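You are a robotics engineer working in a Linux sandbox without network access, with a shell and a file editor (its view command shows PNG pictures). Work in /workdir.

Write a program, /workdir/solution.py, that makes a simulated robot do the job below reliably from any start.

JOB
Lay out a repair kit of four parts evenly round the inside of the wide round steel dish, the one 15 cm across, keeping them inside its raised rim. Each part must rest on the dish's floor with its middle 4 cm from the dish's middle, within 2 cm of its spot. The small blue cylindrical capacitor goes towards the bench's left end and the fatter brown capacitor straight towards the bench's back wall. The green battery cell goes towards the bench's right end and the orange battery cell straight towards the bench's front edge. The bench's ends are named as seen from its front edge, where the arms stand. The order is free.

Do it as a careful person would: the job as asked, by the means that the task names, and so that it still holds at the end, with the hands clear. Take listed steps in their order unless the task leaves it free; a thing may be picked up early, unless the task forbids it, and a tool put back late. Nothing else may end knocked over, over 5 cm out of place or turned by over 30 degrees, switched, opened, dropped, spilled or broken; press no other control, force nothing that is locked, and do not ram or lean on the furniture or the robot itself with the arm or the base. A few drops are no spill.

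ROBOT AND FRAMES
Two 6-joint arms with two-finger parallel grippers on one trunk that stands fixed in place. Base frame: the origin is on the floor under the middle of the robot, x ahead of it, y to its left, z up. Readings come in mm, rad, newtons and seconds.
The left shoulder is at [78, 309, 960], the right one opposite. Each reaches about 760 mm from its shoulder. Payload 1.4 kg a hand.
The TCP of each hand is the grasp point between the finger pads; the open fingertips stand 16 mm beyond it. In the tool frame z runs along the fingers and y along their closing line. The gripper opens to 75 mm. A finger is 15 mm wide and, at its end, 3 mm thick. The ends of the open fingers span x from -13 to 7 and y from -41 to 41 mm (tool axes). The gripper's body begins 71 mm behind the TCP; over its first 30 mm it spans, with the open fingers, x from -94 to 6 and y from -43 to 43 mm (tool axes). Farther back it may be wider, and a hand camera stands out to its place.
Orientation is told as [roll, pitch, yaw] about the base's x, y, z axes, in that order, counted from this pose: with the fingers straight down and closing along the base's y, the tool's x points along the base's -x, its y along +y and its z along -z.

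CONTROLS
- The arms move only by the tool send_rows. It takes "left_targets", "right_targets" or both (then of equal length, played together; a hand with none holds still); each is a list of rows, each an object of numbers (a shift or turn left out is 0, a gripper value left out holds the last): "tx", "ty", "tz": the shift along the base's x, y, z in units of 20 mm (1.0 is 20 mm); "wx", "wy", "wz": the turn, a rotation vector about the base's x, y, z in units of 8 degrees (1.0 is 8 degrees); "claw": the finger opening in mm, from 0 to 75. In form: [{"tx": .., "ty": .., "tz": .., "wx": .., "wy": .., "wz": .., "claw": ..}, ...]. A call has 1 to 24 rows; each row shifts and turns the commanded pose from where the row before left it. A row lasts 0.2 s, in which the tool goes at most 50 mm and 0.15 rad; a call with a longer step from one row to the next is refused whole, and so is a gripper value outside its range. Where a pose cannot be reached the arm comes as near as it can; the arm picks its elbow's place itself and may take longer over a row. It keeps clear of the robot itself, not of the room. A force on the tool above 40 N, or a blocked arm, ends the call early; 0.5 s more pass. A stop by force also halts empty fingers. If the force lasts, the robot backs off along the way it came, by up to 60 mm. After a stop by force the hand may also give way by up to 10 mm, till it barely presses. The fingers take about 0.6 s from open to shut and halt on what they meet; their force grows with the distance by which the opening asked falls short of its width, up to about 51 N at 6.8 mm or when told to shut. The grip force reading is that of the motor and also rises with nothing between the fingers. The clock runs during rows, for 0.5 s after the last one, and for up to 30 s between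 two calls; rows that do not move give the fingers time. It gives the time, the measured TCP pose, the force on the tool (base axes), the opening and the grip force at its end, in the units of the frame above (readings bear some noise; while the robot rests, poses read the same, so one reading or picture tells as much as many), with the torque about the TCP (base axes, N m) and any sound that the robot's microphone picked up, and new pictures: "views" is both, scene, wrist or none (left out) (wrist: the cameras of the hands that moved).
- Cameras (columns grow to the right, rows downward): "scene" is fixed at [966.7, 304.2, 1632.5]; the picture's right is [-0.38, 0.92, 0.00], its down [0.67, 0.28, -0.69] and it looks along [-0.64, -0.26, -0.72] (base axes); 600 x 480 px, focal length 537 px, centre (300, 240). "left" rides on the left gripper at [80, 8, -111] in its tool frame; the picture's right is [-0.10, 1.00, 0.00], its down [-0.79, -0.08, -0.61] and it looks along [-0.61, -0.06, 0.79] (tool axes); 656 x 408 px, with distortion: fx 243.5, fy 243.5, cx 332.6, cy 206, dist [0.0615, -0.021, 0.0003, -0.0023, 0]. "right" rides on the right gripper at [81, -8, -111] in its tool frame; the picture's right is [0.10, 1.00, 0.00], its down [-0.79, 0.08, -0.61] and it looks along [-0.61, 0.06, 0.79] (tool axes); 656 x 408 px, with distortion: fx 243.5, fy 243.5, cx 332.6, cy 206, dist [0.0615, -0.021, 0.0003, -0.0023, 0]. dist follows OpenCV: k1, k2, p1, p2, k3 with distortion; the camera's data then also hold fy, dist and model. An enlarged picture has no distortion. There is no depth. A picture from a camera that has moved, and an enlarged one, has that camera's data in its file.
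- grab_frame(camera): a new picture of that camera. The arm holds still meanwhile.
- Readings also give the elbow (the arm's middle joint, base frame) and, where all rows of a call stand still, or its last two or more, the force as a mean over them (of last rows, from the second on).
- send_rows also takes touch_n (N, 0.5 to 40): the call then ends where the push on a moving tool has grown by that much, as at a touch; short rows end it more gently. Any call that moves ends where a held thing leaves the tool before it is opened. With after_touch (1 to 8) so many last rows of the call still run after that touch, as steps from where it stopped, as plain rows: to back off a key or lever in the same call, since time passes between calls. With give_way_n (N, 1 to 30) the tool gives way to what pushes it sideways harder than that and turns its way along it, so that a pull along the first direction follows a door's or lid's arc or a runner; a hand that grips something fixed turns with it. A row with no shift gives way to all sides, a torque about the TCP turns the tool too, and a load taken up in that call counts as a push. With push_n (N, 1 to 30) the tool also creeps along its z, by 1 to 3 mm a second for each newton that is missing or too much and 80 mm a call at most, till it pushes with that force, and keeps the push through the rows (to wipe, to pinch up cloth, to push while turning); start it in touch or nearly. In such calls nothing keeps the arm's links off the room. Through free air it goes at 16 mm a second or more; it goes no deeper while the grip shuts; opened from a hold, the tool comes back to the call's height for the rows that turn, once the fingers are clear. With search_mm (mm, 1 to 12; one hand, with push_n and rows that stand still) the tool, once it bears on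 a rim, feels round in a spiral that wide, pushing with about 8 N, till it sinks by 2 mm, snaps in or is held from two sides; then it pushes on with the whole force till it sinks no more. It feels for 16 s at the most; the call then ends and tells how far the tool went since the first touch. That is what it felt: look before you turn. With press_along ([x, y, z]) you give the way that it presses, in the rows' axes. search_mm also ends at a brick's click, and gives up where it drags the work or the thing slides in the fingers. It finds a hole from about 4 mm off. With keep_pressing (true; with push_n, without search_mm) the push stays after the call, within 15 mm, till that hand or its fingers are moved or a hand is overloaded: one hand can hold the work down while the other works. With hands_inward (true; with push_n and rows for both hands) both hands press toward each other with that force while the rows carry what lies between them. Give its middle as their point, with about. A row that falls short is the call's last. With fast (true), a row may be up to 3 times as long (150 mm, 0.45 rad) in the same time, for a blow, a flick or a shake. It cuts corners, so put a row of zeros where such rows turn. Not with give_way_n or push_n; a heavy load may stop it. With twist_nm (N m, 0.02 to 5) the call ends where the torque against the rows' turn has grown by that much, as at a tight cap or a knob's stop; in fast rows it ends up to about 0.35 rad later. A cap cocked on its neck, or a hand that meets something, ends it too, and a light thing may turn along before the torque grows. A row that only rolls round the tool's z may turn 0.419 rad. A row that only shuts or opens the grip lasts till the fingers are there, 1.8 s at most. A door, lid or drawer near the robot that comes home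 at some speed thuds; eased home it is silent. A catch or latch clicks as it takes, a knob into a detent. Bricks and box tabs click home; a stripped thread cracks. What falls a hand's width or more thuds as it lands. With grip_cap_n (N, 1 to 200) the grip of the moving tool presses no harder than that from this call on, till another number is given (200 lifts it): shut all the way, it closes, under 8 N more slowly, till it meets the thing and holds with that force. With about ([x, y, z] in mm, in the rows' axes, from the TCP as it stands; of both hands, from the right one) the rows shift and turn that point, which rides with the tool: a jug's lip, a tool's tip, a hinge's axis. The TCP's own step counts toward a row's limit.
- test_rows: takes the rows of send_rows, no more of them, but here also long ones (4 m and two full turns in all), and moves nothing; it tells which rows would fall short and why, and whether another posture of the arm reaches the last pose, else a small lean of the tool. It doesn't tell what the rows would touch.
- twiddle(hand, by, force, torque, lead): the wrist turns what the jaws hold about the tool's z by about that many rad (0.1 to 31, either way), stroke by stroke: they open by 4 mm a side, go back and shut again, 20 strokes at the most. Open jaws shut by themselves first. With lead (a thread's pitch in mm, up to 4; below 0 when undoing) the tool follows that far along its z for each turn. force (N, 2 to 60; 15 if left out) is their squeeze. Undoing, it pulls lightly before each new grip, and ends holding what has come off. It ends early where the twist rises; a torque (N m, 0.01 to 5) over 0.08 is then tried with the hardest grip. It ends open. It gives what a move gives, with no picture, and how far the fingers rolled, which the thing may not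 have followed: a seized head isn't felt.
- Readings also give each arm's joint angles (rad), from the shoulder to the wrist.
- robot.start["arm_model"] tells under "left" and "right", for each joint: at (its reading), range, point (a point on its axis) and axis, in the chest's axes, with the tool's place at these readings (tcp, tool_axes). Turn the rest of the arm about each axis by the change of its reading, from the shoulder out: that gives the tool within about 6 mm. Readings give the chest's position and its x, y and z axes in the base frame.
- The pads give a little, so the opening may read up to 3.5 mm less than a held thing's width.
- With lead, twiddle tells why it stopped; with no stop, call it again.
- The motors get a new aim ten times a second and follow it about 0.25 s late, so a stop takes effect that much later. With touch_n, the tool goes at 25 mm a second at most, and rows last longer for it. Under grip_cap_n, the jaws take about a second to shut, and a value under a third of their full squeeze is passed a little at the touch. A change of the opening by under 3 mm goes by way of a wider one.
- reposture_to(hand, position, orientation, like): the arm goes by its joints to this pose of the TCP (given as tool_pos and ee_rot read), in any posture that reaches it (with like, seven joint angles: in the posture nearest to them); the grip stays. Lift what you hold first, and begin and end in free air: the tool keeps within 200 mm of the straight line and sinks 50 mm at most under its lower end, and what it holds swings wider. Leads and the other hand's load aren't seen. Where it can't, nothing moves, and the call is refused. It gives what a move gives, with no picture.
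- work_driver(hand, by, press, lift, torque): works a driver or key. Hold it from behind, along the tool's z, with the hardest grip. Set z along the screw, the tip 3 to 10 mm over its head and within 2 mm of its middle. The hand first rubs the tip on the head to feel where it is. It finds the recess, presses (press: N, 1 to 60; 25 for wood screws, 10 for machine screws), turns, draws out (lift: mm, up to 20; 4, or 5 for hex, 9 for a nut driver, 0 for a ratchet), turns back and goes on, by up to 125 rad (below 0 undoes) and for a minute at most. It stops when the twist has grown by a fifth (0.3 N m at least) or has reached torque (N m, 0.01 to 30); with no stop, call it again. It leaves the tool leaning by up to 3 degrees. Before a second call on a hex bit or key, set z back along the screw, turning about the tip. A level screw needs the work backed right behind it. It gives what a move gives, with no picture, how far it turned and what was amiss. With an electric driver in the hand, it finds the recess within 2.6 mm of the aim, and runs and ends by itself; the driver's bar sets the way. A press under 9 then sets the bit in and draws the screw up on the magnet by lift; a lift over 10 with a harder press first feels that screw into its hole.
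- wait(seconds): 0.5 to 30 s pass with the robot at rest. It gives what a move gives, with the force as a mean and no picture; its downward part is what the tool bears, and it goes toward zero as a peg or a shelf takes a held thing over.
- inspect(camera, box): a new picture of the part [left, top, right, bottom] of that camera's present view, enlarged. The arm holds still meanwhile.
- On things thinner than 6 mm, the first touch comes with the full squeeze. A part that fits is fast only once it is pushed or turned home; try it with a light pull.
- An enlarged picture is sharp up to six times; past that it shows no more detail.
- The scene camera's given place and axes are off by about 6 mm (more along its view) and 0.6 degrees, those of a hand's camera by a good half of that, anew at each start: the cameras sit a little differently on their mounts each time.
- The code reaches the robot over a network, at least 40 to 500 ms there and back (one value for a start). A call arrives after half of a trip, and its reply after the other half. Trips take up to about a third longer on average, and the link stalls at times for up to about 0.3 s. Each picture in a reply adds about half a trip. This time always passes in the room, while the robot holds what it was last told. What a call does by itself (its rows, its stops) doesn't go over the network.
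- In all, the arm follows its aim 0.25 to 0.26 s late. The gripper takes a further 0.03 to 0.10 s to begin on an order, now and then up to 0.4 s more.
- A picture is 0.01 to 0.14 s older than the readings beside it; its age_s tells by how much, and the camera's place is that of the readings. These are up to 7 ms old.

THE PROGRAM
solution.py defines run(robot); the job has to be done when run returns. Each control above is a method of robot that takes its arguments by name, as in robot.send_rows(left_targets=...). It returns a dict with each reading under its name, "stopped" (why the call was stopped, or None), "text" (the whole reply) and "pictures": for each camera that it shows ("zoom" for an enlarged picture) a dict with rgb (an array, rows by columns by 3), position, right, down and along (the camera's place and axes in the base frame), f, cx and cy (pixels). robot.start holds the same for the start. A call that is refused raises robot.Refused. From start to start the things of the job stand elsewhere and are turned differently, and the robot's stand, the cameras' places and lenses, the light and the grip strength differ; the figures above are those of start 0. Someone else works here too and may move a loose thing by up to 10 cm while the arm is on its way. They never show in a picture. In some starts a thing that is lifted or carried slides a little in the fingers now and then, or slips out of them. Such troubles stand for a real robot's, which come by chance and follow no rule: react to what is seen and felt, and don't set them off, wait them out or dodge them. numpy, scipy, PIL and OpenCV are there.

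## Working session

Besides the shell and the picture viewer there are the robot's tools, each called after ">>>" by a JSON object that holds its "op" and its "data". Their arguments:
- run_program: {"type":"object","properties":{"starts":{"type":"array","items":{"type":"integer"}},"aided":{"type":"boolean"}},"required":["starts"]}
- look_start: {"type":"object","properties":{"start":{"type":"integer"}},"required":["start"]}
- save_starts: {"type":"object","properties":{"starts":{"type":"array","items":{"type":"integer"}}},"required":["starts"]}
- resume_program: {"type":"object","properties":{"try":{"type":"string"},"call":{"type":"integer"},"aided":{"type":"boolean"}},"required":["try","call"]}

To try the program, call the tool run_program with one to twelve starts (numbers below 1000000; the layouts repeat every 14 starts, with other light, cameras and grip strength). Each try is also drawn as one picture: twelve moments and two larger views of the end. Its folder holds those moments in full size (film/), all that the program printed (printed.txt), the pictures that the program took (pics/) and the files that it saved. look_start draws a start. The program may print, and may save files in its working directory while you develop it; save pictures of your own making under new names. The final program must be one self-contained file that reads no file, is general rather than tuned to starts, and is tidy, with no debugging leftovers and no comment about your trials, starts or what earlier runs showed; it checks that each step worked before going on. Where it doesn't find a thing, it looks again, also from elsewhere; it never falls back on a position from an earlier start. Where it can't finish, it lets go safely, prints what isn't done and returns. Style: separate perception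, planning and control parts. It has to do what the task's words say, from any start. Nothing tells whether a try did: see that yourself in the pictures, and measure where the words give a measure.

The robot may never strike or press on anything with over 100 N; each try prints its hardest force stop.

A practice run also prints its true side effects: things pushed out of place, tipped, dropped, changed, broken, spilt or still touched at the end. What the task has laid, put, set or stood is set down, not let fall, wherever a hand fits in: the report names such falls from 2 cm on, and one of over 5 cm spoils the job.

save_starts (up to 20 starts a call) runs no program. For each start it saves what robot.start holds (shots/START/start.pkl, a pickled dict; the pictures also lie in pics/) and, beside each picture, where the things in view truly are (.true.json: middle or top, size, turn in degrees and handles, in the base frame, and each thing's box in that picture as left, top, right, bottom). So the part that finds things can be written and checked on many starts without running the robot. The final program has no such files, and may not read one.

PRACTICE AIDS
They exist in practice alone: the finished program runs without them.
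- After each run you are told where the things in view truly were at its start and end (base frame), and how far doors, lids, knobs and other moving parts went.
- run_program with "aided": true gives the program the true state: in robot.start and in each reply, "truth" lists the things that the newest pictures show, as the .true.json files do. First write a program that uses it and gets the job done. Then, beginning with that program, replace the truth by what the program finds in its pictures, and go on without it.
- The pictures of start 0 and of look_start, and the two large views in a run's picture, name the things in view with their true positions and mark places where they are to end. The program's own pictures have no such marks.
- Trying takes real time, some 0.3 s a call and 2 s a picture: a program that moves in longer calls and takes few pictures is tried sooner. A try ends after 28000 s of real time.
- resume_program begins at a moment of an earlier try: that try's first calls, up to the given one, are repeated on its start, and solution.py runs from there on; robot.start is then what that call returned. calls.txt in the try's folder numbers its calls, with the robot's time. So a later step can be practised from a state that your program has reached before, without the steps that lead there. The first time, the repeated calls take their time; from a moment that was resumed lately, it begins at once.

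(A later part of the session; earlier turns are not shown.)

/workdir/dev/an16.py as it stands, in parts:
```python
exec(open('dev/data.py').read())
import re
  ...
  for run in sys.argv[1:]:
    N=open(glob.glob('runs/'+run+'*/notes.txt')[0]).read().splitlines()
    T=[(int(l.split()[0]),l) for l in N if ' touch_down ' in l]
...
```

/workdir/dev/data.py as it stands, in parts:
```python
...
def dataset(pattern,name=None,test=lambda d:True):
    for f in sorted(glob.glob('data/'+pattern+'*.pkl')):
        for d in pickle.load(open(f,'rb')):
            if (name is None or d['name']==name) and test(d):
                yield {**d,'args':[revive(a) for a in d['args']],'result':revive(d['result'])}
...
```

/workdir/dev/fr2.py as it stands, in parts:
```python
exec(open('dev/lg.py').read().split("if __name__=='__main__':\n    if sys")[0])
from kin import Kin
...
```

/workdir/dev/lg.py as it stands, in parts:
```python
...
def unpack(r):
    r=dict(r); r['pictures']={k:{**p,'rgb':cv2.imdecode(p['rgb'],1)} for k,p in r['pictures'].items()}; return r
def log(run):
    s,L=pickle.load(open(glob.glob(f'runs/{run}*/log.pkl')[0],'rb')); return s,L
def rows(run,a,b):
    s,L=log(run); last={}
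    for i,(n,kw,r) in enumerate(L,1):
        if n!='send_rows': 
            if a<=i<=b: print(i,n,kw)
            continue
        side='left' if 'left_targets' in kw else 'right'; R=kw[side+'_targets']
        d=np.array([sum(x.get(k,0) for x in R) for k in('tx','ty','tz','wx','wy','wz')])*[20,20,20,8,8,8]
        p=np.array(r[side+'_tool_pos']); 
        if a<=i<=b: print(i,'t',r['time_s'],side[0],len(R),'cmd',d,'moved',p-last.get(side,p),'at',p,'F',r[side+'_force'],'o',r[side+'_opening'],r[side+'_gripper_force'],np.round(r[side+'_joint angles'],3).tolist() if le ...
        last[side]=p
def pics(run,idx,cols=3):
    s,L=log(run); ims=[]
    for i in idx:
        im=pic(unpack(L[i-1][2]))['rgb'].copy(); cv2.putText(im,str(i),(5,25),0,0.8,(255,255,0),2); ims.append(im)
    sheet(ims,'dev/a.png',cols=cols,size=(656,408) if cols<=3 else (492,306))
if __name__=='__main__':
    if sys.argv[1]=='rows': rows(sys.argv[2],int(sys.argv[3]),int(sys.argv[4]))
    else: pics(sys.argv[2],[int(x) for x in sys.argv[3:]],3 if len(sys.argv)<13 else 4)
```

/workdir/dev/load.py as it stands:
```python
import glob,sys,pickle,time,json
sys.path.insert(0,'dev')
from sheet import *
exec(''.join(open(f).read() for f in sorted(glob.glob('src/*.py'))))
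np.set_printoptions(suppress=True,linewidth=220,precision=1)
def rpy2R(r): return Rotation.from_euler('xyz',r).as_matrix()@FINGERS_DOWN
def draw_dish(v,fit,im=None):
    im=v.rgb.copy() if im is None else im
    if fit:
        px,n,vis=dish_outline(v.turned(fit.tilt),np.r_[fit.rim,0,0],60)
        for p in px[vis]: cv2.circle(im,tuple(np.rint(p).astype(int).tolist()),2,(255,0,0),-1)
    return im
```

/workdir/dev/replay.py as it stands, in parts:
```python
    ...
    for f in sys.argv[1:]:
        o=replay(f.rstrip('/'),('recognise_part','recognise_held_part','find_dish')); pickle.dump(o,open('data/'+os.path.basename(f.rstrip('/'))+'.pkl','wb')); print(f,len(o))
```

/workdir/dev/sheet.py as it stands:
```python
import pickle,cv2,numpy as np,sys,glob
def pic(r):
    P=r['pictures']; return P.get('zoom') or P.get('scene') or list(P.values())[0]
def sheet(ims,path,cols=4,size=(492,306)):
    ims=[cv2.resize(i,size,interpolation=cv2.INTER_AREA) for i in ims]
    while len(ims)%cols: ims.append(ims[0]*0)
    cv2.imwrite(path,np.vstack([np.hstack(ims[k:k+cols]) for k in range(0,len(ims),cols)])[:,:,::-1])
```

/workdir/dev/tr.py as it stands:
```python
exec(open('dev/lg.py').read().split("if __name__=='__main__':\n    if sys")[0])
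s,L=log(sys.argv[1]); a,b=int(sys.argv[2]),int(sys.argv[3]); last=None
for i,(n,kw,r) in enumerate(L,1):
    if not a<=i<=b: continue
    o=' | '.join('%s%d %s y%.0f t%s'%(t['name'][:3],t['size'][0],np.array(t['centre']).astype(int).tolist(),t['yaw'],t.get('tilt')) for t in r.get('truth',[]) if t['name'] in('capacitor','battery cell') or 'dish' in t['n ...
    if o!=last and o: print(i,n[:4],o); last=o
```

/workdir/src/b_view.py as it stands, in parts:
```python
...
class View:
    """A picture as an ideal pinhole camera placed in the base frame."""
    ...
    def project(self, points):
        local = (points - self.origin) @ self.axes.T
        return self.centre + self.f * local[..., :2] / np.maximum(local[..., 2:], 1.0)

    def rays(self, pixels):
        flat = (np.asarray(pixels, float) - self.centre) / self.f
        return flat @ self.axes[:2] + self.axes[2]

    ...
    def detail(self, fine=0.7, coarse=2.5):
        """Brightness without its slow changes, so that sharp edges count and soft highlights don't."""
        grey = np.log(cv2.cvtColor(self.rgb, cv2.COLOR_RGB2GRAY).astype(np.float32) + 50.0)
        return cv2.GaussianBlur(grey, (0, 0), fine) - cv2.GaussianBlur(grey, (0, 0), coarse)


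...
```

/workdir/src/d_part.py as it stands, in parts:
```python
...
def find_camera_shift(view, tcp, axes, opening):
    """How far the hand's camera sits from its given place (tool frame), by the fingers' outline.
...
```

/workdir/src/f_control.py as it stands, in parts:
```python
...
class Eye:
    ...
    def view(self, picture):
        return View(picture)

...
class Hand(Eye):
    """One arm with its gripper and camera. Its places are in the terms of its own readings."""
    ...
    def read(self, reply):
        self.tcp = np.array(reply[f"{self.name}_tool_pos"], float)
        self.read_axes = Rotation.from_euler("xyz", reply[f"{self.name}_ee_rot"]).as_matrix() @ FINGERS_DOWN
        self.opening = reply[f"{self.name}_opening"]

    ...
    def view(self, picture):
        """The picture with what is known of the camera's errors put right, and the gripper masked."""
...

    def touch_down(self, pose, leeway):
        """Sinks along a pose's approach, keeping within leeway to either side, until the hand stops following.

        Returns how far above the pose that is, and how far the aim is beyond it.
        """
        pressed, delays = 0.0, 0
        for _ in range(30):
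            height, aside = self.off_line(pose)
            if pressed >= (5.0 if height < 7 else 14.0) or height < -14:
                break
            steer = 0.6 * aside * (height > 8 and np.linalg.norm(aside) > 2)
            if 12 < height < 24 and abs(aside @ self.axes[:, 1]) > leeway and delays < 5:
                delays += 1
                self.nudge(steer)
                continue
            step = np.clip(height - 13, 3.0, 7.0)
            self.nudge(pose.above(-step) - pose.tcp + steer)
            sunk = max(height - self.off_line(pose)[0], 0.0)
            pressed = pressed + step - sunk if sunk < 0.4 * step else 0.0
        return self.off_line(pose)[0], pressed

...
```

```bash
cd /workdir && cat > dev/an21.py <<'E'
"""Sinking steps of all touch-downs, from the logs."""
exec(open('dev/lg.py').read().split("if __name__=='__main__':\n    if sys")[0])
import re
for run in sorted(glob.glob('runs/00[89]*')):
    N=open(run+'/notes.txt').read().splitlines(); s,L=pickle.load(open(run+'/log.pkl','rb'))
    for j,l in enumerate(N):
        if ' touch_down ' not in l: continue
        end=int(l.split()[0]); beg=int(N[j-1].split()[0]); side=l.split('|')[1].split()[0]
        z=[L[i][2][side+'_tool_pos'][2] for i in range(beg-1,end)]; F=[L[i][2][side+'_force'][2] for i in range(beg,end) if side+'_force' in L[i][2]]
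        cmd=[sum(r.get('tz',0) for r in L[i][1][side+'_targets'])*20 for i in range(beg,end)]
        nxt=[L[i][2][side+'_tool_pos'][2] for i in range(end,end+2)]
        kind='L' if ' release ' in N[j+1] else 'P'
        print(run[-9:].replace('_start','_'),kind,'h%5.1f'%float(l.split()[3]),' '.join(('%.1f'%-d if abs(c+3)<.1 else '(%.0f/%.0f)'%(-d,-c)) for d,c in zip(np.diff(z),cmd))[-60:].rjust(60),'| F',' '.join('%.0f'%f for f in F[-4:]),'| then %.1f'%(z[-1]-nxt[-1]) if kind=='P' else '')
E
python dev/an21.py | awk 'NR%1==0' | head -90
```

```text
Traceback (most recent call last):
  File "/workdir/dev/an21.py", line 9, in <module>
    z=[L[i][2][side+'_tool_pos'][2] for i in range(beg-1,end)]; F=[L[i][2][side+'_force'][2] for i in range(beg,end) if side+'_force' in L[i][2]]
       ~~~~~~~^^^^^^^^^^^^^^^^^^
KeyError: 'left_tool_pos'
```

```bash
cd /workdir && cat dev/load.py; cat > dev/an22.py <<'E'
exec(open('dev/load.py').read())
out=[]
for st in range(20):
    s=pickle.load(open(f'shots/{st}/start.pkl','rb'))
    class R: start=s
    for side in('left','right'):
        h=Hand(R,side); v=h.view(s['pictures'][side]); sh,sup=find_camera_shift(v,h.tcp,h.axes,h.opening)
        out.append([*sh,sh@[-.5,0,.865],sh@[.865,0,.5],sup])
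out=np.array(out); print(out.mean(0).round(2).tolist(),out.std(0).round(2).tolist())
E
python dev/an22.py
```

```text
import glob,sys,pickle,time,json
sys.path.insert(0,'dev')
from sheet import *
exec(''.join(open(f).read() for f in sorted(glob.glob('src/*.py'))))
np.set_printoptions(suppress=True,linewidth=220,precision=1)
def rpy2R(r): return Rotation.from_euler('xyz',r).as_matrix()@FINGERS_DOWN
def draw_dish(v,fit,im=None):
    im=v.rgb.copy() if im is None else im
    if fit:
        px,n,vis=dish_outline(v.turned(fit.tilt),np.r_[fit.rim,0,0],60)
        for p in px[vis]: cv2.circle(im,tuple(np.rint(p).astype(int).tolist()),2,(255,0,0),-1)
    return im
[0.57, -0.35, 3.73, 2.94, 2.35, 0.84] [2.68, 2.3, 4.09, 4.4, 2.12, 0.09]
```

```bash
cd /workdir && python - <<'E'
s=open('dev/an21.py').read()
s=s.replace("z=[L[i][2][side+'_tool_pos'][2] for i in range(beg-1,end)];","zz=lambda i: L[i][2][side+'_tool_pos'][2] if side+'_tool_pos' in L[i][2] else zz(i-1)\n        z=[zz(i) for i in range(beg-1,end)];")
s=s.replace("nxt=[L[i][2][side+'_tool_pos'][2] for","nxt=[zz(i) for")
open('dev/an21.py','w').write(s)
E
python dev/an21.py | head -100
```

```text
08_1 P h -2.9                (4/7) (2/5) (5/4) 2.0 5.1 2.3 2.4 2.5 0.5 0.2 | F 1 2 3 4 | then -10.7
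08_1 L h  0.7                    (6/7) (7/7) (5/3) 2.6 3.2 3.0 1.5 0.3 0.5 | F 2 2 6 8 
08_1 P h -2.5                 (11/7) 0.5 -0.0 2.8 4.2 2.5 0.2 2.2 0.3 -0.0 | F 2 3 5 6 | then -11.9
08_1 L h  0.7                         (4/7) (8/7) 2.4 3.6 5.3 -0.1 1.1 0.3 | F 2 2 3 2 
08_1 P h  0.9                          (7/7) (5/6) 3.6 2.5 4.9 1.9 0.5 0.4 | F 1 2 4 4 | then -8.9
08_1 L h  4.0                             (7/7) (8/7) 4.2 0.3 3.0 0.5 -0.0 | F 1 2 4 6 
08_1 P h  3.4                              (4/7) (9/7) 2.0 4.1 3.2 0.2 0.2 | F 1 0 2 3 | then -6.1
08_1 L h  3.3                     (5/7) (5/4) 0.8 0.8 2.6 0.9 3.1 -0.0 0.3 | F 1 2 3 5 
08_7 P h  1.0                         (6/7) (8/7) 2.0 2.8 2.3 4.2 0.3 -0.0 | F 2 2 2 5 | then -9.3
08_7 L h -0.1                    (7/7) (8/7) (5/5) 3.1 3.4 2.8 3.7 0.3 0.3 | F 0 1 2 4 
08_7 L h -5.6          (7/7) (3/4) 1.2 3.0 5.7 1.0 3.7 1.7 1.1 1.6 0.3 0.3 | F 3 2 3 6 
08_7 L h -5.6              (6/7) (6/4) 2.3 1.6 1.8 2.8 4.8 1.7 1.6 0.2 0.3 | F 2 2 3 5 
08_7 L h -6.6              (4/7) (3/3) 2.6 3.9 1.8 2.8 3.2 2.4 2.5 0.2 0.5 | F 1 2 3 6 
08_7 P h  2.2                     (12/7) (1/3) 2.5 6.5 1.7 0.5 1.6 0.2 0.3 | F -0 3 6 7 | then -10.1
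08_7 L h  3.7               (3/-0) (4/7) (3/4) 2.6 2.1 1.6 1.7 1.5 0.2 0.6 | F 2 3 4 7 
08_7 P h  1.2                          (4/7) (9/7) 1.7 4.2 2.3 3.0 0.3 0.1 | F 1 2 4 4 | then -9.4
08_7 L h  1.8                          (7/7) (6/7) 3.3 2.8 3.4 2.7 0.2 0.2 | F 2 2 4 7 
08_7 P h -5.5           (1/4) 2.1 2.0 1.6 2.9 1.7 2.7 2.9 3.5 1.5 0.3 -0.0 | F 2 3 4 4 | then -10.6
08_7 L h  1.5                          (9/7) (5/7) 4.3 2.2 3.8 2.5 0.4 0.2 | F 3 3 4 4 
08_7 P h  2.1                  (1/6) (2/4) 2.5 2.6 3.1 1.7 1.8 1.3 0.1 0.3 | F 2 4 5 7 | then -9.3
08_7 L h  2.4                          (9/7) (6/7) 2.1 2.1 3.6 2.6 0.5 0.3 | F 1 1 3 5 
08_9 P h -0.8                      0.8 2.6 0.1 0.9 1.8 5.9 2.3 1.2 0.2 0.3 | F 1 1 1 2 | then -14.9
08_9 L h  0.1                       (13/7) 1.1 0.9 3.7 2.7 2.4 1.7 0.2 0.2 | F 1 2 4 6 
08_9 P h  2.4                          (8/7) (7/7) 4.0 5.9 0.2 2.0 0.3 0.5 | F 1 2 2 3 | then 0.6
08_9 L h -0.1                      (8/7) (6/7) 4.1 4.4 0.2 5.5 1.1 0.3 0.1 | F 1 1 0 3 
08_9 L h -3.7                  (4/7) (7/6) 1.9 2.8 2.7 4.0 2.8 1.5 0.2 0.1 | F 2 2 5 4 
08_9 P h  0.3                     (5/7) (7/7) 4.0 2.5 4.2 1.9 1.2 0.3 -0.0 | F 2 2 1 4 | then -7.4
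08_9 L h  0.2 (2/-0) (0/-0) (5/7) 2.9 1.3 3.4 0.9 3.3 0.6 1.6 1.5 -0.5 0.6 | F 2 2 4 4 
08_9 P h  5.9                                    (5/7) 2.4 3.2 3.4 0.1 0.7 | F 1 0 0 2 | then -16.4
08_9 L h  1.4                    (3/7) (7/-0) 2.9 2.2 4.3 0.3 3.0 0.4 -0.1 | F 1 2 5 5 
08_9 P h  2.6                         (7/7) (9/7) 0.8 3.0 3.1 2.7 0.7 -0.2 | F 2 1 4 5 | then -9.0
08_9 L h  1.1                     (8/7) (6/7) 2.1 4.6 0.8 4.4 1.9 0.4 -0.6 | F 2 4 3 5 
08_9 P h -0.3                          (7/7) (8/7) 3.2 1.9 2.0 5.1 0.5 0.4 | F 1 2 3 1 | then -5.6
08_9 L h  0.0              (6/7) (2/6) (3/3) 3.0 1.7 5.1 -0.0 3.0 0.9 -0.3 | F 0 1 1 3 
09_5 P h  2.7                          (1/7) (5/5) 2.8 2.9 2.2 2.6 0.4 0.1 | F 2 2 4 6 | then -10.1
09_5 P h  0.2                    (0/5) (2/4) 3.3 2.5 2.9 3.1 2.9 -0.0 -0.0 | F 1 1 3 4 | then 0.4
09_5 L h  2.4                          (9/7) (4/3) 3.9 2.5 0.3 2.7 0.1 0.1 | F 1 2 2 4 
09_5 P h -4.2                 (6/7) (7/7) 4.2 2.4 3.0 2.6 3.3 2.7 -0.0 0.1 | F 1 3 2 5 | then 0.6
09_5 L h  1.2                     (10/7) (6/4) 0.1 2.7 0.5 4.0 1.9 0.4 0.3 | F 1 2 3 5 
09_5 P h -1.0                     (6/7) (6/7) 3.9 3.6 2.6 2.7 3.2 0.8 -0.2 | F 2 1 5 5 | then 0.3
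09_5 L h  3.2                          (9/7) (6/6) 2.5 3.9 2.0 1.0 0.3 0.4 | F 2 2 4 5 
09_5 P h  0.3               (-2/-0) (-2/4) (3/6) (6/3) 4.6 3.4 1.5 0.3 0.1 | F -0 2 3 4 | then 0.6
09_5 L h  1.6                      (9/7) (4/6) 3.2 3.5 1.8 3.9 0.2 1.2 0.1 | F 2 3 5 6 
09_5 P h  2.0                         (7/7) (6/7) 2.7 2.4 4.0 3.5 -0.1 0.3 | F 1 2 2 4 | then -9.4
09_5 P h  2.1                                         1.9 2.1 1.1 -0.0 0.2 | F 1 -0 0 1 | then -15.2
09_5 P h -2.4              2.7 0.8 0.7 0.3 3.9 1.0 0.1 2.3 1.0 2.7 0.1 0.1 | F 1 3 4 5 | then 1.2
09_5 L h  0.8            (8/7) 1.3 0.6 2.2 1.5 1.4 1.8 2.2 1.5 1.4 0.6 0.3 | F 2 2 1 3 
09_5 P h  6.2                         (-0/5) (2/5) 2.5 4.0 1.5 1.4 0.1 0.4 | F 1 2 5 5 | then -11.0
09_5 P h  0.4                (2/7) (3/7) (4/5) 4.2 2.5 2.4 3.4 1.4 0.2 0.2 | F 2 3 3 6 | then -6.9
09_5 P h  0.0               (3/3) 2.4 0.6 1.0 0.9 0.9 4.4 1.6 1.8 -0.0 0.1 | F 2 2 3 6 | then 0.2
09_5 L h  4.0                           (8/7) (4/7) (7/5) 3.4 3.1 1.0 -0.0 | F 3 1 3 4 
09_7 P h  0.8                (8/7) -0.6 (6/3) 1.2 2.0 2.8 1.4 2.0 -0.0 0.3 | F 2 3 6 6 | then -6.7
09_7 P h  1.0                                          1.1 2.6 2.2 0.2 0.4 | F -0 0 1 3 | then -1.2
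09_7 L h -0.2               (6/7) (8/7) (5/5) 2.6 3.1 3.5 3.0 1.1 0.1 -0.0 | F 2 4 4 6 
09_7 P h -6.3        (6/7) (8/7) (5/5) 3.9 2.9 2.8 3.1 2.3 3.1 1.5 0.2 0.1 | F 1 3 4 6 | then -9.8
09_7 P h  0.5                          0.4 1.4 1.7 1.9 2.5 2.5 1.2 0.2 0.1 | F 1 2 3 4 | then 0.7
09_7 L h  0.2                      (6/7) (6/7) 4.4 1.4 2.4 3.9 0.8 0.4 0.3 | F 2 2 3 5 
09_7 P h -2.0                      (8/7) (6/7) 3.2 2.6 3.8 2.0 3.5 0.5 0.2 | F 2 2 4 4 | then 0.0
09_7 L h  2.3                          (8/7) (5/7) 2.5 3.8 3.0 2.5 0.2 0.2 | F 2 1 3 5 
09_7 P h  1.2                         (4/7) (5/5) 3.0 3.4 3.4 1.5 -0.0 0.2 | F 1 3 5 6 | then 0.2
09_7 L h  3.8                           (6/7) 2.5 1.3 1.8 1.7 3.5 0.7 -0.0 | F 1 1 6 6 
09_8 P h -0.3                      (7/7) (8/7) 2.9 2.8 3.1 2.9 2.1 0.2 0.2 | F 1 3 5 7 | then -9.6
09_8 P h  0.4                      3.0 2.0 1.4 2.5 1.5 1.4 1.5 1.3 0.2 0.1 | F 2 3 6 7 | then 0.3
09_8 L h  4.6                              (9/7) (5/7) 3.8 1.7 4.4 0.4 0.5 | F 1 2 4 5 
09_8 P h -3.0                (5/7) 2.4 1.7 3.9 0.6 2.2 2.6 2.2 2.4 0.1 0.1 | F 1 1 4 5 | then 0.6
09_8 L h  5.5                             (4/7) (10/7) 1.3 2.4 1.9 0.2 0.3 | F 0 3 2 3 
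09_8 P h  1.1                  (10/7) (4/7) (4/4) 3.8 3.5 1.9 2.2 -0.4 0.5 | F 3 2 2 4 | then 0.5
09_8 L h  3.0                             (5/7) (8/7) 2.3 3.1 2.9 0.7 -0.2 | F 3 1 2 3 
09_8 P h  1.8                     (9/7) (2/4) 2.2 2.2 4.9 2.6 1.2 -0.0 0.1 | F 1 1 6 5 | then 0.0
09_8 L h  6.7                             (2/7) (7/7) 3.7 2.7 0.7 0.5 -0.2 | F 2 4 8 7 
09_8 P h  0.9                     (11/7) (3/6) 1.5 4.6 2.1 4.0 2.3 0.2 0.2 | F 2 0 1 5 | then -9.6
09_8 P h  6.8                               (5/7) 2.2 1.8 2.1 1.8 0.9 -0.0 | F 1 2 0 1 | then -5.7
09_8 P h -6.4 7) (5/7) (6/5) 1.7 -0.6 2.9 3.0 1.7 2.5 3.6 2.3 1.1 0.2 -0.2 | F 1 2 3 4 | then -6.2
09_8 P h  0.4                      (6/7) (7/7) 3.8 3.2 2.8 1.5 1.9 0.3 0.3 | F 2 2 3 3 | then -9.2
09_8 P h  0.6  (1/7) (6/-0) -0.1 1.0 2.8 -0.1 2.7 0.4 1.0 1.8 2.9 0.4 -0.0 | F 0 1 3 4 | then 2.3
09_8 L h  3.5                         (7/7) (3/5) 2.1 2.8 3.3 2.8 0.3 -0.1 | F 1 3 3 5 
09_8 P h  2.7                                  (8/7) (4/5) 7.5 3.0 0.2 0.3 | F -0 2 3 5 | then 0.2
09_8 L h  1.5                      (6/7) (4/5) 1.8 4.1 2.1 2.3 1.8 0.4 0.1 | F 1 2 4 4 
09_8 P h  4.6                       (5/7) (2/5) (4/-0) 2.4 2.9 1.9 0.2 0.2 | F 1 2 4 6 | then -12.9
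09_8 P h  0.5                                          2.9 1.5 1.4 0.6 0.2 | F 0 0 1 3 | then 0.4
09_8 L h  1.7             (6/7) (2/5) 2.4 1.4 1.7 2.5 2.4 0.9 2.7 -0.4 0.3 | F 0 1 2 3 
09_9 P h  1.3                           (11/7) 1.4 1.3 0.9 5.1 0.9 0.7 0.4 | F 1 1 0 3 | then 0.7
09_9 L h  2.9                            (5/6) 1.7 1.8 3.1 1.5 2.7 0.7 0.2 | F 2 3 4 4 
09_9 P h -3.0                      (4/7) (7/7) 4.3 3.1 3.6 1.4 3.3 0.2 0.3 | F 2 0 2 2 | then 1.1
09_9 L h  2.0            (4/7) (9/7) (2/7) (10/7) -0.1 3.9 2.0 1.6 0.1 0.5 | F 2 2 2 2 
09_9 P h -3.5             (4/7) (9/7) 2.9 3.1 1.6 3.6 4.4 1.3 1.0 0.1 -0.0 | F 2 3 6 6 | then 0.9
09_9 L h  0.9                     (8/7) (7/7) 4.4 1.5 5.4 -0.4 2.3 0.3 0.2 | F 2 2 3 3 
09_9 P h  1.0                     (3/7) (12/7) 1.3 1.5 0.9 4.2 0.9 0.4 0.3 | F 2 2 2 3 | then 1.7
09_9 L h  1.6                    (10/7) (7/6) 0.5 2.8 2.3 1.5 2.8 -0.3 0.3 | F 1 2 2 1 
09_9 P h  2.9                          (5/7) (7/7) 2.3 3.9 3.5 1.2 0.5 0.1 | F 2 2 5 5 | then -8.4
09_9 P h  2.5           (0/7) (6/-0) 1.8 1.2 3.0 2.5 0.5 1.0 1.7 -0.1 -0.1 | F 1 1 2 1 | then -7.2
09_9 P h -2.1  (-0/7) (7/7) (5/5) 2.7 -0.0 3.9 1.7 0.1 1.3 2.7 2.7 0.2 0.1 | F 1 2 4 6 | then 2.0
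09_9 L h  1.2                          (7/7) (9/7) 4.0 2.9 2.7 1.1 0.5 0.3 | F 2 2 2 3 
09_9 P h  3.2                             1.7 -0.0 2.5 2.7 1.1 2.7 0.1 0.7 | F 1 -1 1 1 | then -17.3
09_9 P h -1.9                                 1.5 2.4 2.2 2.2 1.3 0.3 -0.2 | F 1 2 5 5 | then 0.7
09_9 L h  0.9                            (5/7) (7/-0) 4.8 3.7 3.8 -0.0 0.2 | F 1 0 2 3 
```

```bash
cd /workdir && grep -n -B12 -A22 "blu 26" runs/009_start5/notes.txt | cut -c1-150 | head -60; cat >> dev/lg.py <<'E'
E
cat > dev/dv.py <<'E'
"""Draws the dish fits of a run at the given calls."""
exec(open('dev/data.py').read())
run=sys.argv[1]; calls=[int(x) for x in sys.argv[2:]]; ims=[]
for d in dataset(run,'find_dish',lambda d:d['call'] in calls):
    v=d['args'][0]; im=draw_dish(v,d['result']); cv2.putText(im,'%d %.2f'%(d['call'],d['result'].support if d['result'] else 0),(5,25),0,0.8,(255,255,0),2); ims.append(im)
sheet(ims,'dev/a.png',cols=2,size=(984,612))
E
python dev/replay.py runs/009_start5 & python dev/replay.py runs/009_start8; wait
```

```text
1-1 t4 travel  | left [ 223.4  434.7 1013.6] [-140.   -0.    9.] o74.8
2-2 t7 travel  | right [ 221.  -437.8 1014. ] [140.   0.  10.] o75.2
3-3 t7 find_dish <dish [423.7 -61.9 902. ] tilt[ 0.  0. -0.] s0.98> 
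4-4 t7 find_dish <dish [420.6 -64.7 896.3] tilt[ 0.  0. -0.] s0.96> 
5-5 t7 recognise_part <blu [427.5 245.6 860.5] ax[-0.05, -1.0, -0.0] m1.63 1> 
6-6 t7 recognise_part <bro [526.2 197.1 862. ] ax[0.0, -1.0, -0.0] m1.68 1> 
7-7 t7 recognise_part <gre [ 443.6 -330.1  861.4] ax[-0.0, -1.0, -0.0] m1.80 1> 
8-8 t7 recognise_part <ora [ 528.1 -316.9  861.4] ax[-0.01, -1.0, -0.0] m1.81 1> 
9:8 t7 survey  blu 264 bro 264 gre 231 ora 296
10-9 t24 travel  | left [400.3 -40.9 990.4] [135.   0.  20.] o60.1
11-10 t24 find_camera_shift [-1.6  0.   5.4] 1.00 
12-11 t24 find_dish <dish [432.1 -56.5 888.7] tilt[-3.  -3.3 -0. ] s0.80> 
13-13 t34 travel  | left [438.3 231.9 931.4] [-93.   0.  26.] o28.9
14-15 t34 recognise_part <blu [427.9 251.7 853. ] ax[-0.02, -1.0, -0.0] m1.73 1> 
15-15 t34 calibrate_twist  | left [438.3 231.9 931.4] [-94.  -0.  26.] o28.9
16-16 t34 recognise_part <blu [427.3 251.5 853. ] ax[-0.06, -1.0, -0.0] m1.71 1> 
17-16 t34 approach <side 1 lean 26 True <pose [427.1 246.7 864.2] [-93.   0.  26.] o30 c0.0>> 
18-17 t38 lower  | left [426.6 247.8 883.8] [-93.  -1.  26.] o28.9
19-18 t38 recognise_part <blu [428.3 251.2 853. ] ax[-0.04, -1.0, -0.0] m1.68 1> 
20-26 t48 touch_down 2.73 5.50 | left [429.8 246.4 866.9] [-93.   0.  26.] o28.9
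21-27 t48 recognise_part <blu [428.9 244.3 855.7] ax[-0.03, -1.0, -0.0] m1.56 1> 
22-29 t52 lift_off  | left [430.1 246.4 882.5] [-93.  -1.  26.] o28.9
23-30 t53 lower  | left [428.4 243.4 884.5] [-92.  -1.  26.] o28.9
24-31 t53 recognise_part <blu [427.6 245.  855.7] ax[-0.04, -1.0, -0.0] m1.62 1> 
25-40 t64 touch_down 0.22 6.00 | left [428.4 239.7 867.1] [-91.   0.  26.] o28.9
26-41 t64 recognise_part <blu [429.2 242.8 855.9] ax[-0.06, -1.0, -0.0] m1.58 1> 
27-42 t67 grip  | left [424.5 239.9 866.7] [-92.  -1.  26.] o11.0
28-44 t70 lift_off  | left [426.6 239.6 880.6] [-91.  -1.  26.] o11.0
29-45 t72 rise  | left [426.7 239.4 923.9] [-92.  -1.  26.] o11.0
30-46 t76 travel  | left [437.9 -14.7 929.9] [-180.   -0.   26.] o11.0
31-47 t76 find_dish <dish [429.  -54.2 887.8] tilt[-0.3 -0.5 -0. ] s0.89> 
--
164-269 t395 find_dish <dish [432.9 -54.4 886.8] tilt[ 1.2  0.6 -0. ] s0.87> 
165-270 t398 lower  | left [426.5 -89.4 901.6] [160.   4.  32.] o13.2
166-282 t411 touch_down 0.85 5.10 | left [427.5 -94.1 878.4] [160.   5.  34.] o13.2
167-285 t415 release  | left [426.9 -93.6 878.3] [160.   5.  34.] o24.5
168-286 t416 lift_off  | left [429.2 -94.6 896.2] [160.   5.  33.] o24.5
169-288 t419 rise  | left [428.7 -91.6 936.3] [160.   4.  33.] o24.5
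170-289 t422 travel  | left [411.8 -35.1 984.5] [136.  -0.  19.] o60.5
171-290 t422 find_dish <dish [430.5 -51.8 879.6] tilt[-3.  -2.2 -0. ] s0.86> 
172-292 t422 recognise_part <blu [458.4 -26.  857.8] ax[-1.0, 0.01, -0.0] m1.72 1> 
173-293 t422 recognise_part <bro [492.4 -68.5 859.3] ax[0.29, -0.96, -0.0] m1.37 1> 
174-294 t422 recognise_part <gre [ 453.7 -114.8  858.7] ax[-0.93, 0.35, 0.0] m1.55 1> 
175-295 t422 recognise_part <ora [401.4 -69.2 858.7] ax[0.02, -1.0, -0.0] m1.65 1> 
176:295 t422 inspect_dish  blu 26 bro 33 gre 29 ora 24
177-296 t432 travel  | left [ 228.3  436.3 1015.9] [-140.    0.   10.] o60.5
178-297 t432 find_dish <dish [423.7 -62.3 900.9] tilt[ 0.  0. -0.] s0.97> 
179-298 t432 find_dish <dish [420.8 -64.8 896.1] tilt[ 0.  0. -0.] s0.95> 
180-299 t432 recognise_part <bro [463.5 -65.8 875.9] ax[0.26, -0.97, -0.0] m1.65 1> 
181:299 t432 survey  blu 26 bro 8 gre 29 ora 24
182-300 t442 travel  | right [427.7 -14.4 952.4] [180.  15.  37.] o29.1
183-301 t442 find_dish <dish [427.2 -51.  892.9] tilt[ 0.9 -0.7 -0. ] s0.77> 
184-303 t442 recognise_part <blu [442.8 -12.3 871.1] ax[-1.0, -0.0, -0.0] m1.75 1> 
185-303 t442 approach <side 1 lean 37 True <pose [434.8 -12.3 881.9] [-180.   -0.   37.] o26 c0.5>> 
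186-304 t446 lower  | right [433.6 -11.2 900. ] [180.   2.  37.] o25.2
187-305 t446 recognise_part <blu [451.3 -14.6 871.1] ax[-1.0, -0.02, -0.0] m1.48 1> 
188-306 t449 lower  | right [442.2 -14.5 899.9] [-179.   -0.   37.] o25.2
189-307 t449 recognise_part <blu [450.1 -14.2 871.1] ax[-1.0, -0.03, -0.0] m1.57 1> 
190-315 t458 touch_down 6.17 5.50 | right [444.6 -17.2 888.1] [-179.   -1.   38.] o25.0
191-316 t458 recognise_part <blu [434.5 -15.2 877.3] ax[-1.0, -0.09, -0.0] m1.25 1> 
All four parts lie on their spots.
runs/009_start5 100
Trying anew: the fingers don't come down beside the orange cell.
All four parts lie on their spots.
runs/009_start8 125
```

```bash
cd /workdir && grep "find_dish" runs/009_start5/notes.txt | grep -v "0.  0. -0\.\|-0.  0. -0" | cut -c1-100; python dev/dv.py 009_start5 290 12 301 47
```

```text
11 t24 find_dish <dish [432.1 -56.5 888.7] tilt[-3.  -3.3 -0. ] s0.80> 
47 t76 find_dish <dish [429.  -54.2 887.8] tilt[-0.3 -0.5 -0. ] s0.89> 
63 t97 find_dish <dish [431.3 -56.6 889.8] tilt[ 1.   0.4 -0. ] s0.80> 
96 t149 find_dish <dish [430.2 -58.6 885.5] tilt[ 0.   0.6 -0. ] s0.90> 
114 t173 find_dish <dish [432.  -56.2 889.8] tilt[-0.4 -0.  -0. ] s0.83> 
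126 t192 find_dish <dish [425.7 -53.4 893.8] tilt[-1.4  1.5 -0. ] s0.82> 
149 t229 find_dish <dish [426.3 -54.7 893.7] tilt[ 0.3  0.2 -0. ] s0.86> 
165 t250 find_dish <dish [425.9 -53.4 894.8] tilt[-0.5 -0.2 -0. ] s0.81> 
195 t298 find_dish <dish [423.6 -51.6 893.4] tilt[ 0.2  0.3 -0. ] s0.91> 
213 t322 find_dish <dish [427.8 -56.  894.9] tilt[-0.2 -0.4 -0. ] s0.79> 
223 t340 find_dish <dish [433.3 -54.6 886.7] tilt[-0.2 -0.  -0. ] s0.81> 
269 t395 find_dish <dish [432.9 -54.4 886.8] tilt[ 1.2  0.6 -0. ] s0.87> 
290 t422 find_dish <dish [430.5 -51.8 879.6] tilt[-3.  -2.2 -0. ] s0.86> 
301 t442 find_dish <dish [427.2 -51.  892.9] tilt[ 0.9 -0.7 -0. ] s0.77> 
354 t503 find_dish <dish [426.8 -52.  895.6] tilt[-0.6  0.1 -0. ] s0.83> 
370 t524 find_dish <dish [428.2 -55.5 894.5] tilt[-0.2  0.4 -0. ] s0.78> 
380 t541 find_dish <dish [427.4 -53.6 894.6] tilt[ 0.2 -0.1 -0. ] s0.77> 
```

View /workdir/dev/a.png

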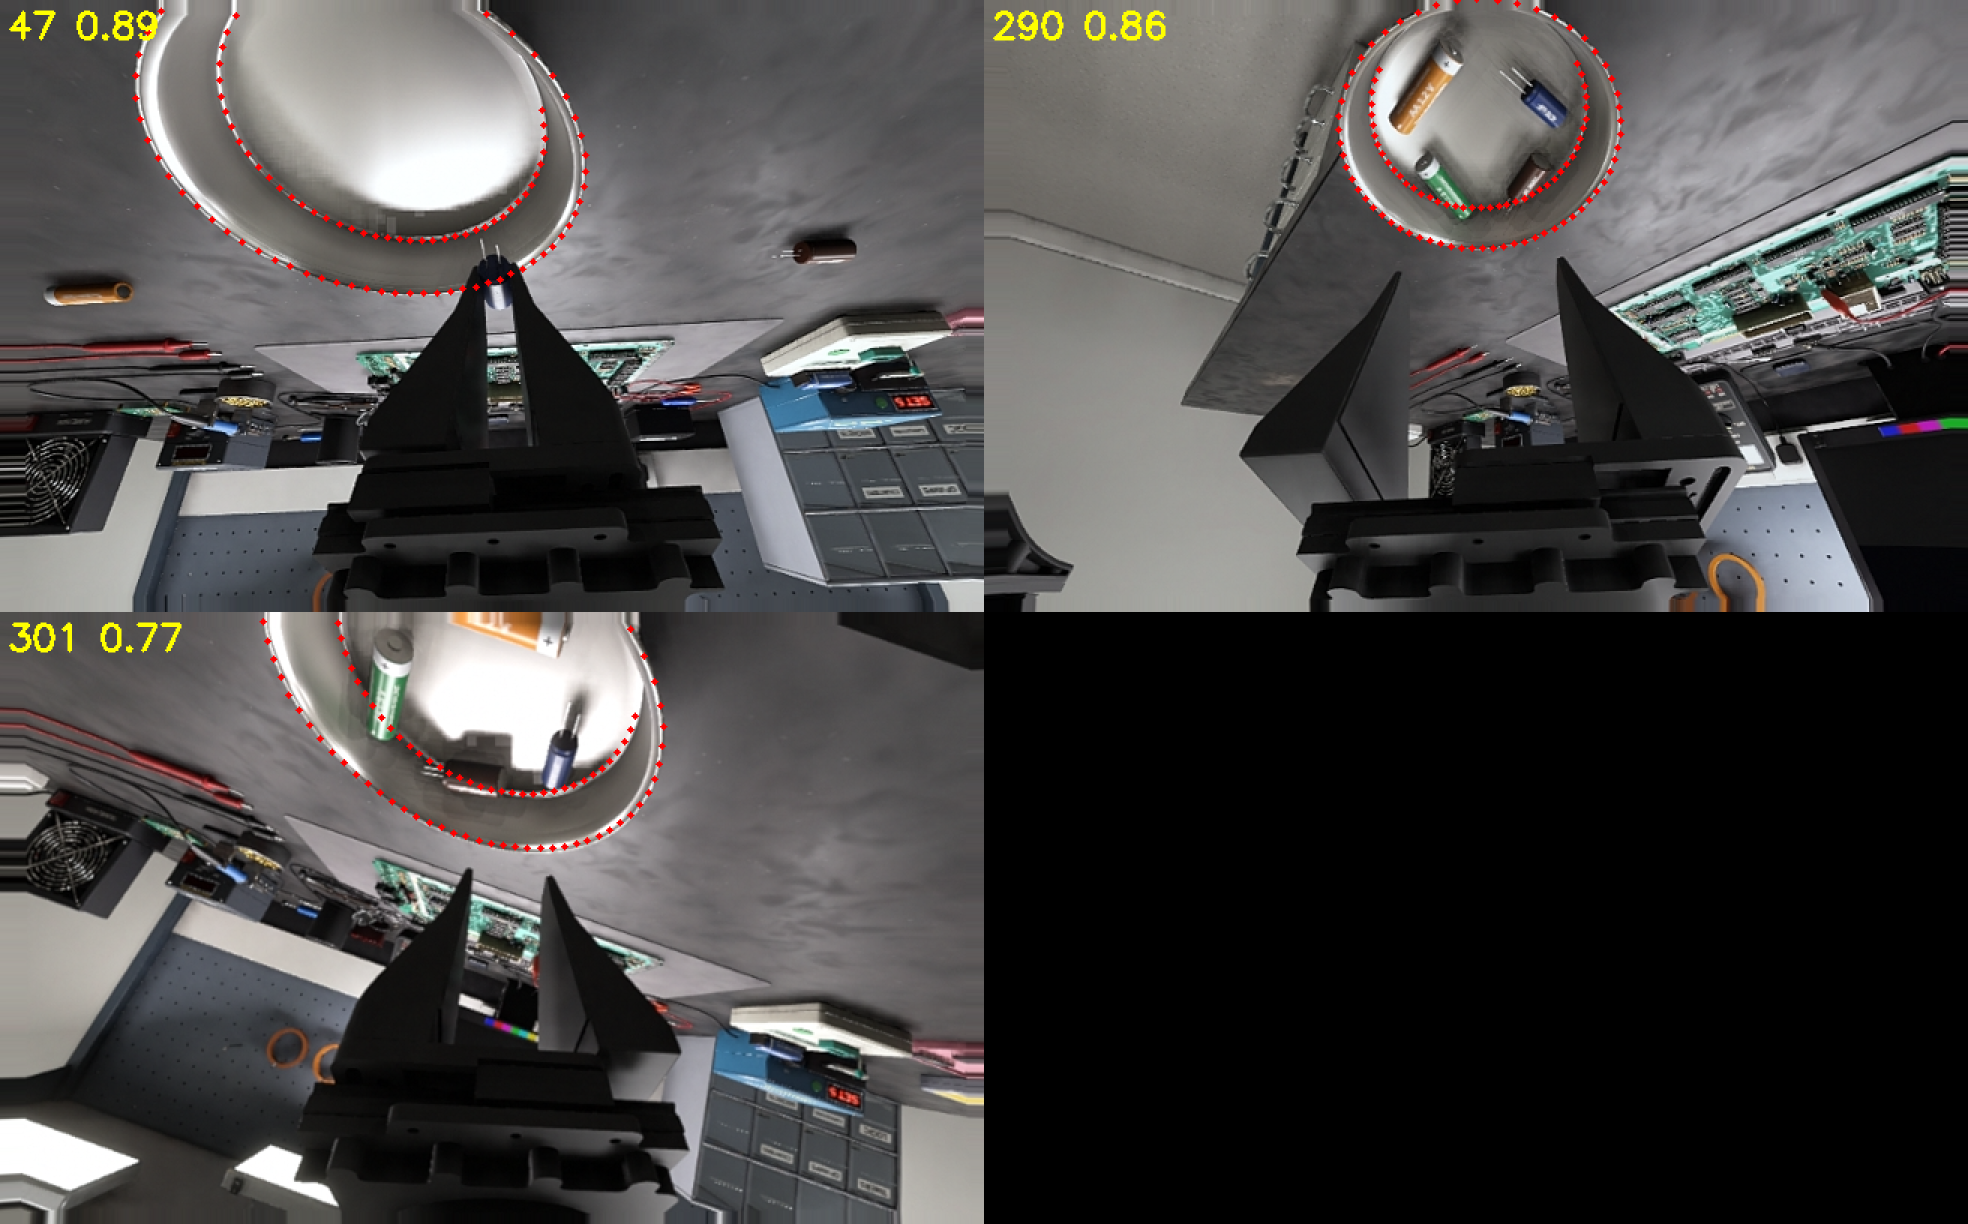

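```bash
cd /workdir && python - <<'E'
exec(open('dev/lg.py').read().split("if __name__=='__main__':\n    if sys")[0])
s,L=log('009_start5')
for i in range(288,297):
    n,kw,r=L[i-1]; p=list(r['pictures'].values())
    print(i,n,r.get('time_s'),[(q['position'],np.round(q['along'],3).tolist(),q.get('age_s')) for q in p], r.get('left_tool_pos'), r.get('left_ee_rot'))
a,b=[unpack(L[i-1][2])['pictures']['left']['rgb'] for i in(290,291)]
c=unpack(L[213-1][2])['pictures']['right']['rgb']
sheet([cv2.resize(x[:230,180:480],None,fx=3,fy=3) for x in(a,b)],'dev/a.png',cols=2,size=(900,690))
E
python dev/tr.py 009_start5 280 300
```

```text
288 send_rows 419.2 [] [428.7, -91.6, 936.3] [-0.061, -0.518, -0.342]
289 send_rows 421.6 [] [411.8, -35.1, 984.5] [-0.005, -0.292, -0.782]
290 grab_frame None [(array([ 341.5,   47.9, 1067.6]), [0.53, -0.616, -0.583], 0.097)] None None
291 grab_frame None [(array([ 341.6,   47.7, 1067. ]), [0.53, -0.615, -0.584], 0.107)] None None
292 inspect None [(array([ 341.6,   47.7, 1067. ]), [0.53, -0.615, -0.584], 0.114)] None None
293 inspect None [(array([ 341.6,   47.8, 1067. ]), [0.53, -0.615, -0.584], 0.093)] None None
294 inspect None [(array([ 341.6,   47.8, 1067. ]), [0.53, -0.615, -0.584], 0.086)] None None
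295 inspect None [(array([ 341.6,   47.8, 1067. ]), [0.53, -0.615, -0.584], 0.111)] None None
296 send_rows 432.4 [] [228.3, 436.3, 1015.9] [0.112, -0.159, 0.653]
280 send cap43 [429, -25, 870] y-178 t0 | ste150 [424, -63, 871] y-90 t0 | cap49 [470, -72, 872] y-74 t0 | bat50 [429, -104, 873] y160 t2 | bat50 [383, -60, 871] y91 t1
281 send cap43 [429, -25, 870] y-178 t0 | ste150 [424, -63, 871] y-90 t0 | cap49 [470, -72, 872] y-74 t0 | bat50 [430, -105, 872] y160 t2 | bat50 [383, -60, 871] y91 t1
282 send cap43 [429, -25, 870] y-178 t0 | ste150 [424, -63, 871] y-90 t0 | cap49 [470, -72, 872] y-74 t0 | bat50 [431, -106, 872] y160 t2 | bat50 [383, -60, 871] y91 t1
284 send cap43 [429, -25, 870] y-178 t0 | ste150 [424, -63, 871] y-90 t0 | cap49 [470, -72, 872] y-74 t0 | bat50 [430, -105, 871] y161 t0 | bat50 [383, -60, 871] y91 t1
```

View /workdir/dev/a.png

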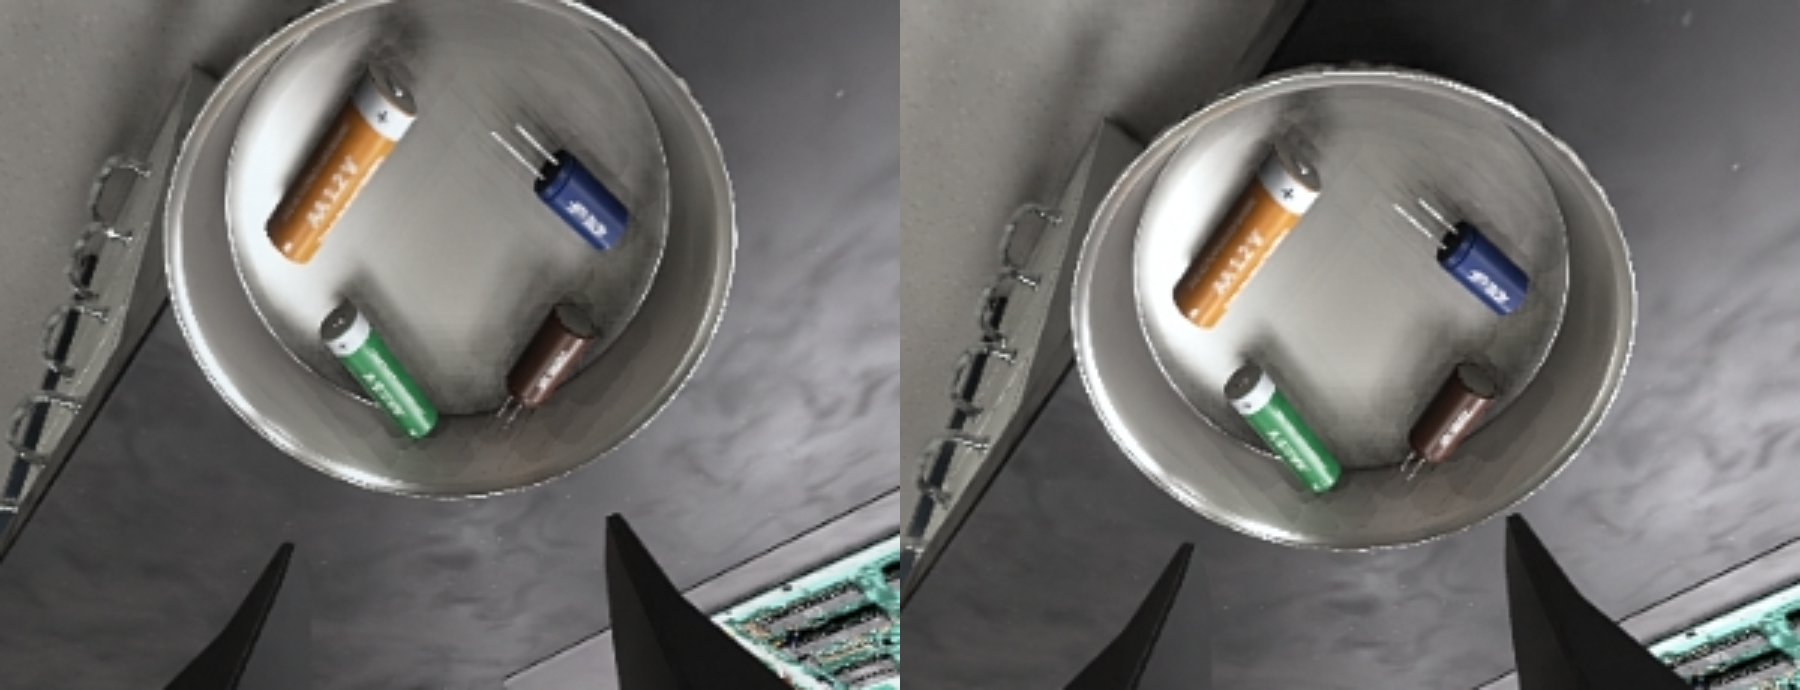

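```bash
cd /workdir && cat > dev/an23.py <<'E'
exec(open('dev/lg.py').read().split("if __name__=='__main__':\n    if sys")[0])
def warp(v,w):
    """picture w as seen in v's pixel grid (same optical centre assumed)"""
    yy,xx=np.mgrid[:v.size[1],:v.size[0]]; p=w.project(w.origin+100*v.rays(np.stack([xx,yy],-1))).astype('f4')
    return cv2.remap(w.rgb,p[...,0],p[...,1],cv2.INTER_LINEAR)
n=0;big=0
for run in sorted(glob.glob('runs/00[789]*')):
    s,L=pickle.load(open(run+'/log.pkl','rb')); out=[]
    for i in range(1,len(L)-1):
        a,b=L[i],L[i+1]
        if L[i-1][0]=='send_rows' and a[0] in('grab_frame','inspect') and b[0] in('grab_frame','inspect') and a[1]['camera']==b[1]['camera']!='scene':
            j=i+1
            while j+1<len(L) and L[j+1][0] in('grab_frame','inspect') and L[j+1][1]['camera']==a[1]['camera']: j+=1
            if a[0]=='inspect' and b[0]=='grab_frame': continue
            va,vb=[View(list(unpack(x[2])['pictures'].values())[0]) for x in(a,L[j])]
            if va.f>vb.f: va,vb=vb,va
            g=lambda im: cv2.GaussianBlur(im.mean(-1).astype('f4'),(0,0),1)
            A,B=g(warp(vb,va)),g(vb.rgb)
            (dx,dy),r=cv2.phaseCorrelate(A,B,cv2.createHanningWindow(A.shape[::-1],cv2.CV_32F))
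            d=np.degrees(np.hypot(dx,dy)/vb.f); n+=1
            if d>0.3: 
                side=a[1]['camera']; R=rpy2R(L[i-1][2][side+'_ee_rot']); out.append('%d:%.1f(r%.2f lean%.0f)'%(i+1,d,r,np.degrees(np.arcsin(R[2,0]))))
    print(run,out)
print(n)
E
python dev/an23.py
```

```text
runs/007_start0 []
runs/007_start1 ['291:0.6(r0.29 lean-19)']
runs/007_start2 []
runs/008_start1 []
runs/008_start7 []
runs/008_start9 ['291:0.4(r0.64 lean-22)', '340:0.3(r0.64 lean-23)', '351:0.6(r0.61 lean-21)']
runs/009_start5 ['290:5.7(r0.15 lean-17)']
runs/009_start7 []
runs/009_start8 []
runs/009_start9 ['48:3.2(r0.32 lean-23)', '363:2.3(r0.25 lean-24)']
134
```

```bash
cd /workdir && cat > dev/an24.py <<'E'
exec(open('dev/lg.py').read().split("if __name__=='__main__':\n    if sys")[0])
for run in sorted(glob.glob('runs/00[89]*')):
    s,L=pickle.load(open(run+'/log.pkl','rb')); out=[]
    for i in range(1,len(L)-1):
        a,b=L[i],L[i+1]
        if a[0]==b[0]=='grab_frame' and a[1]['camera']==b[1]['camera']!='scene':
            va,vb=[View(list(unpack(x[2])['pictures'].values())[0]) for x in(a,b)]
            out.append('%d:%.2f'%(i+1,100*np.mean(np.abs(va.detail(1.2,4)-vb.detail(1.2,4))>0.08)))
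    print(run,*out)
E
python dev/an24.py
```

```text
runs/008_start1 52:0.08 100:0.11 148:0.29 194:0.20 204:0.11
runs/008_start7 50:0.17 204:0.43 249:0.21 301:4.83 315:0.25 351:0.07 361:0.21
runs/008_start9 51:0.10 99:0.05 188:0.05 199:0.30 231:0.02 279:0.03 291:9.65 303:0.17 340:5.99 351:10.54
runs/009_start5 63:1.03 114:0.17 165:0.17 213:0.11 223:0.25 290:20.18 301:0.20 370:0.05 380:0.08
runs/009_start7 63:0.14 138:0.04 187:0.17 235:0.19 245:0.20
runs/009_start8 64:0.22 115:0.05 128:0.13 166:0.02 213:0.10 340:0.11 351:0.09 384:0.06 394:0.03 404:1.51 451:0.05 461:0.06
runs/009_start9 48:18.12 102:0.06 159:0.06 166:0.08 175:0.11 212:0.35 295:0.08 307:0.11 352:0.42 363:17.32
```

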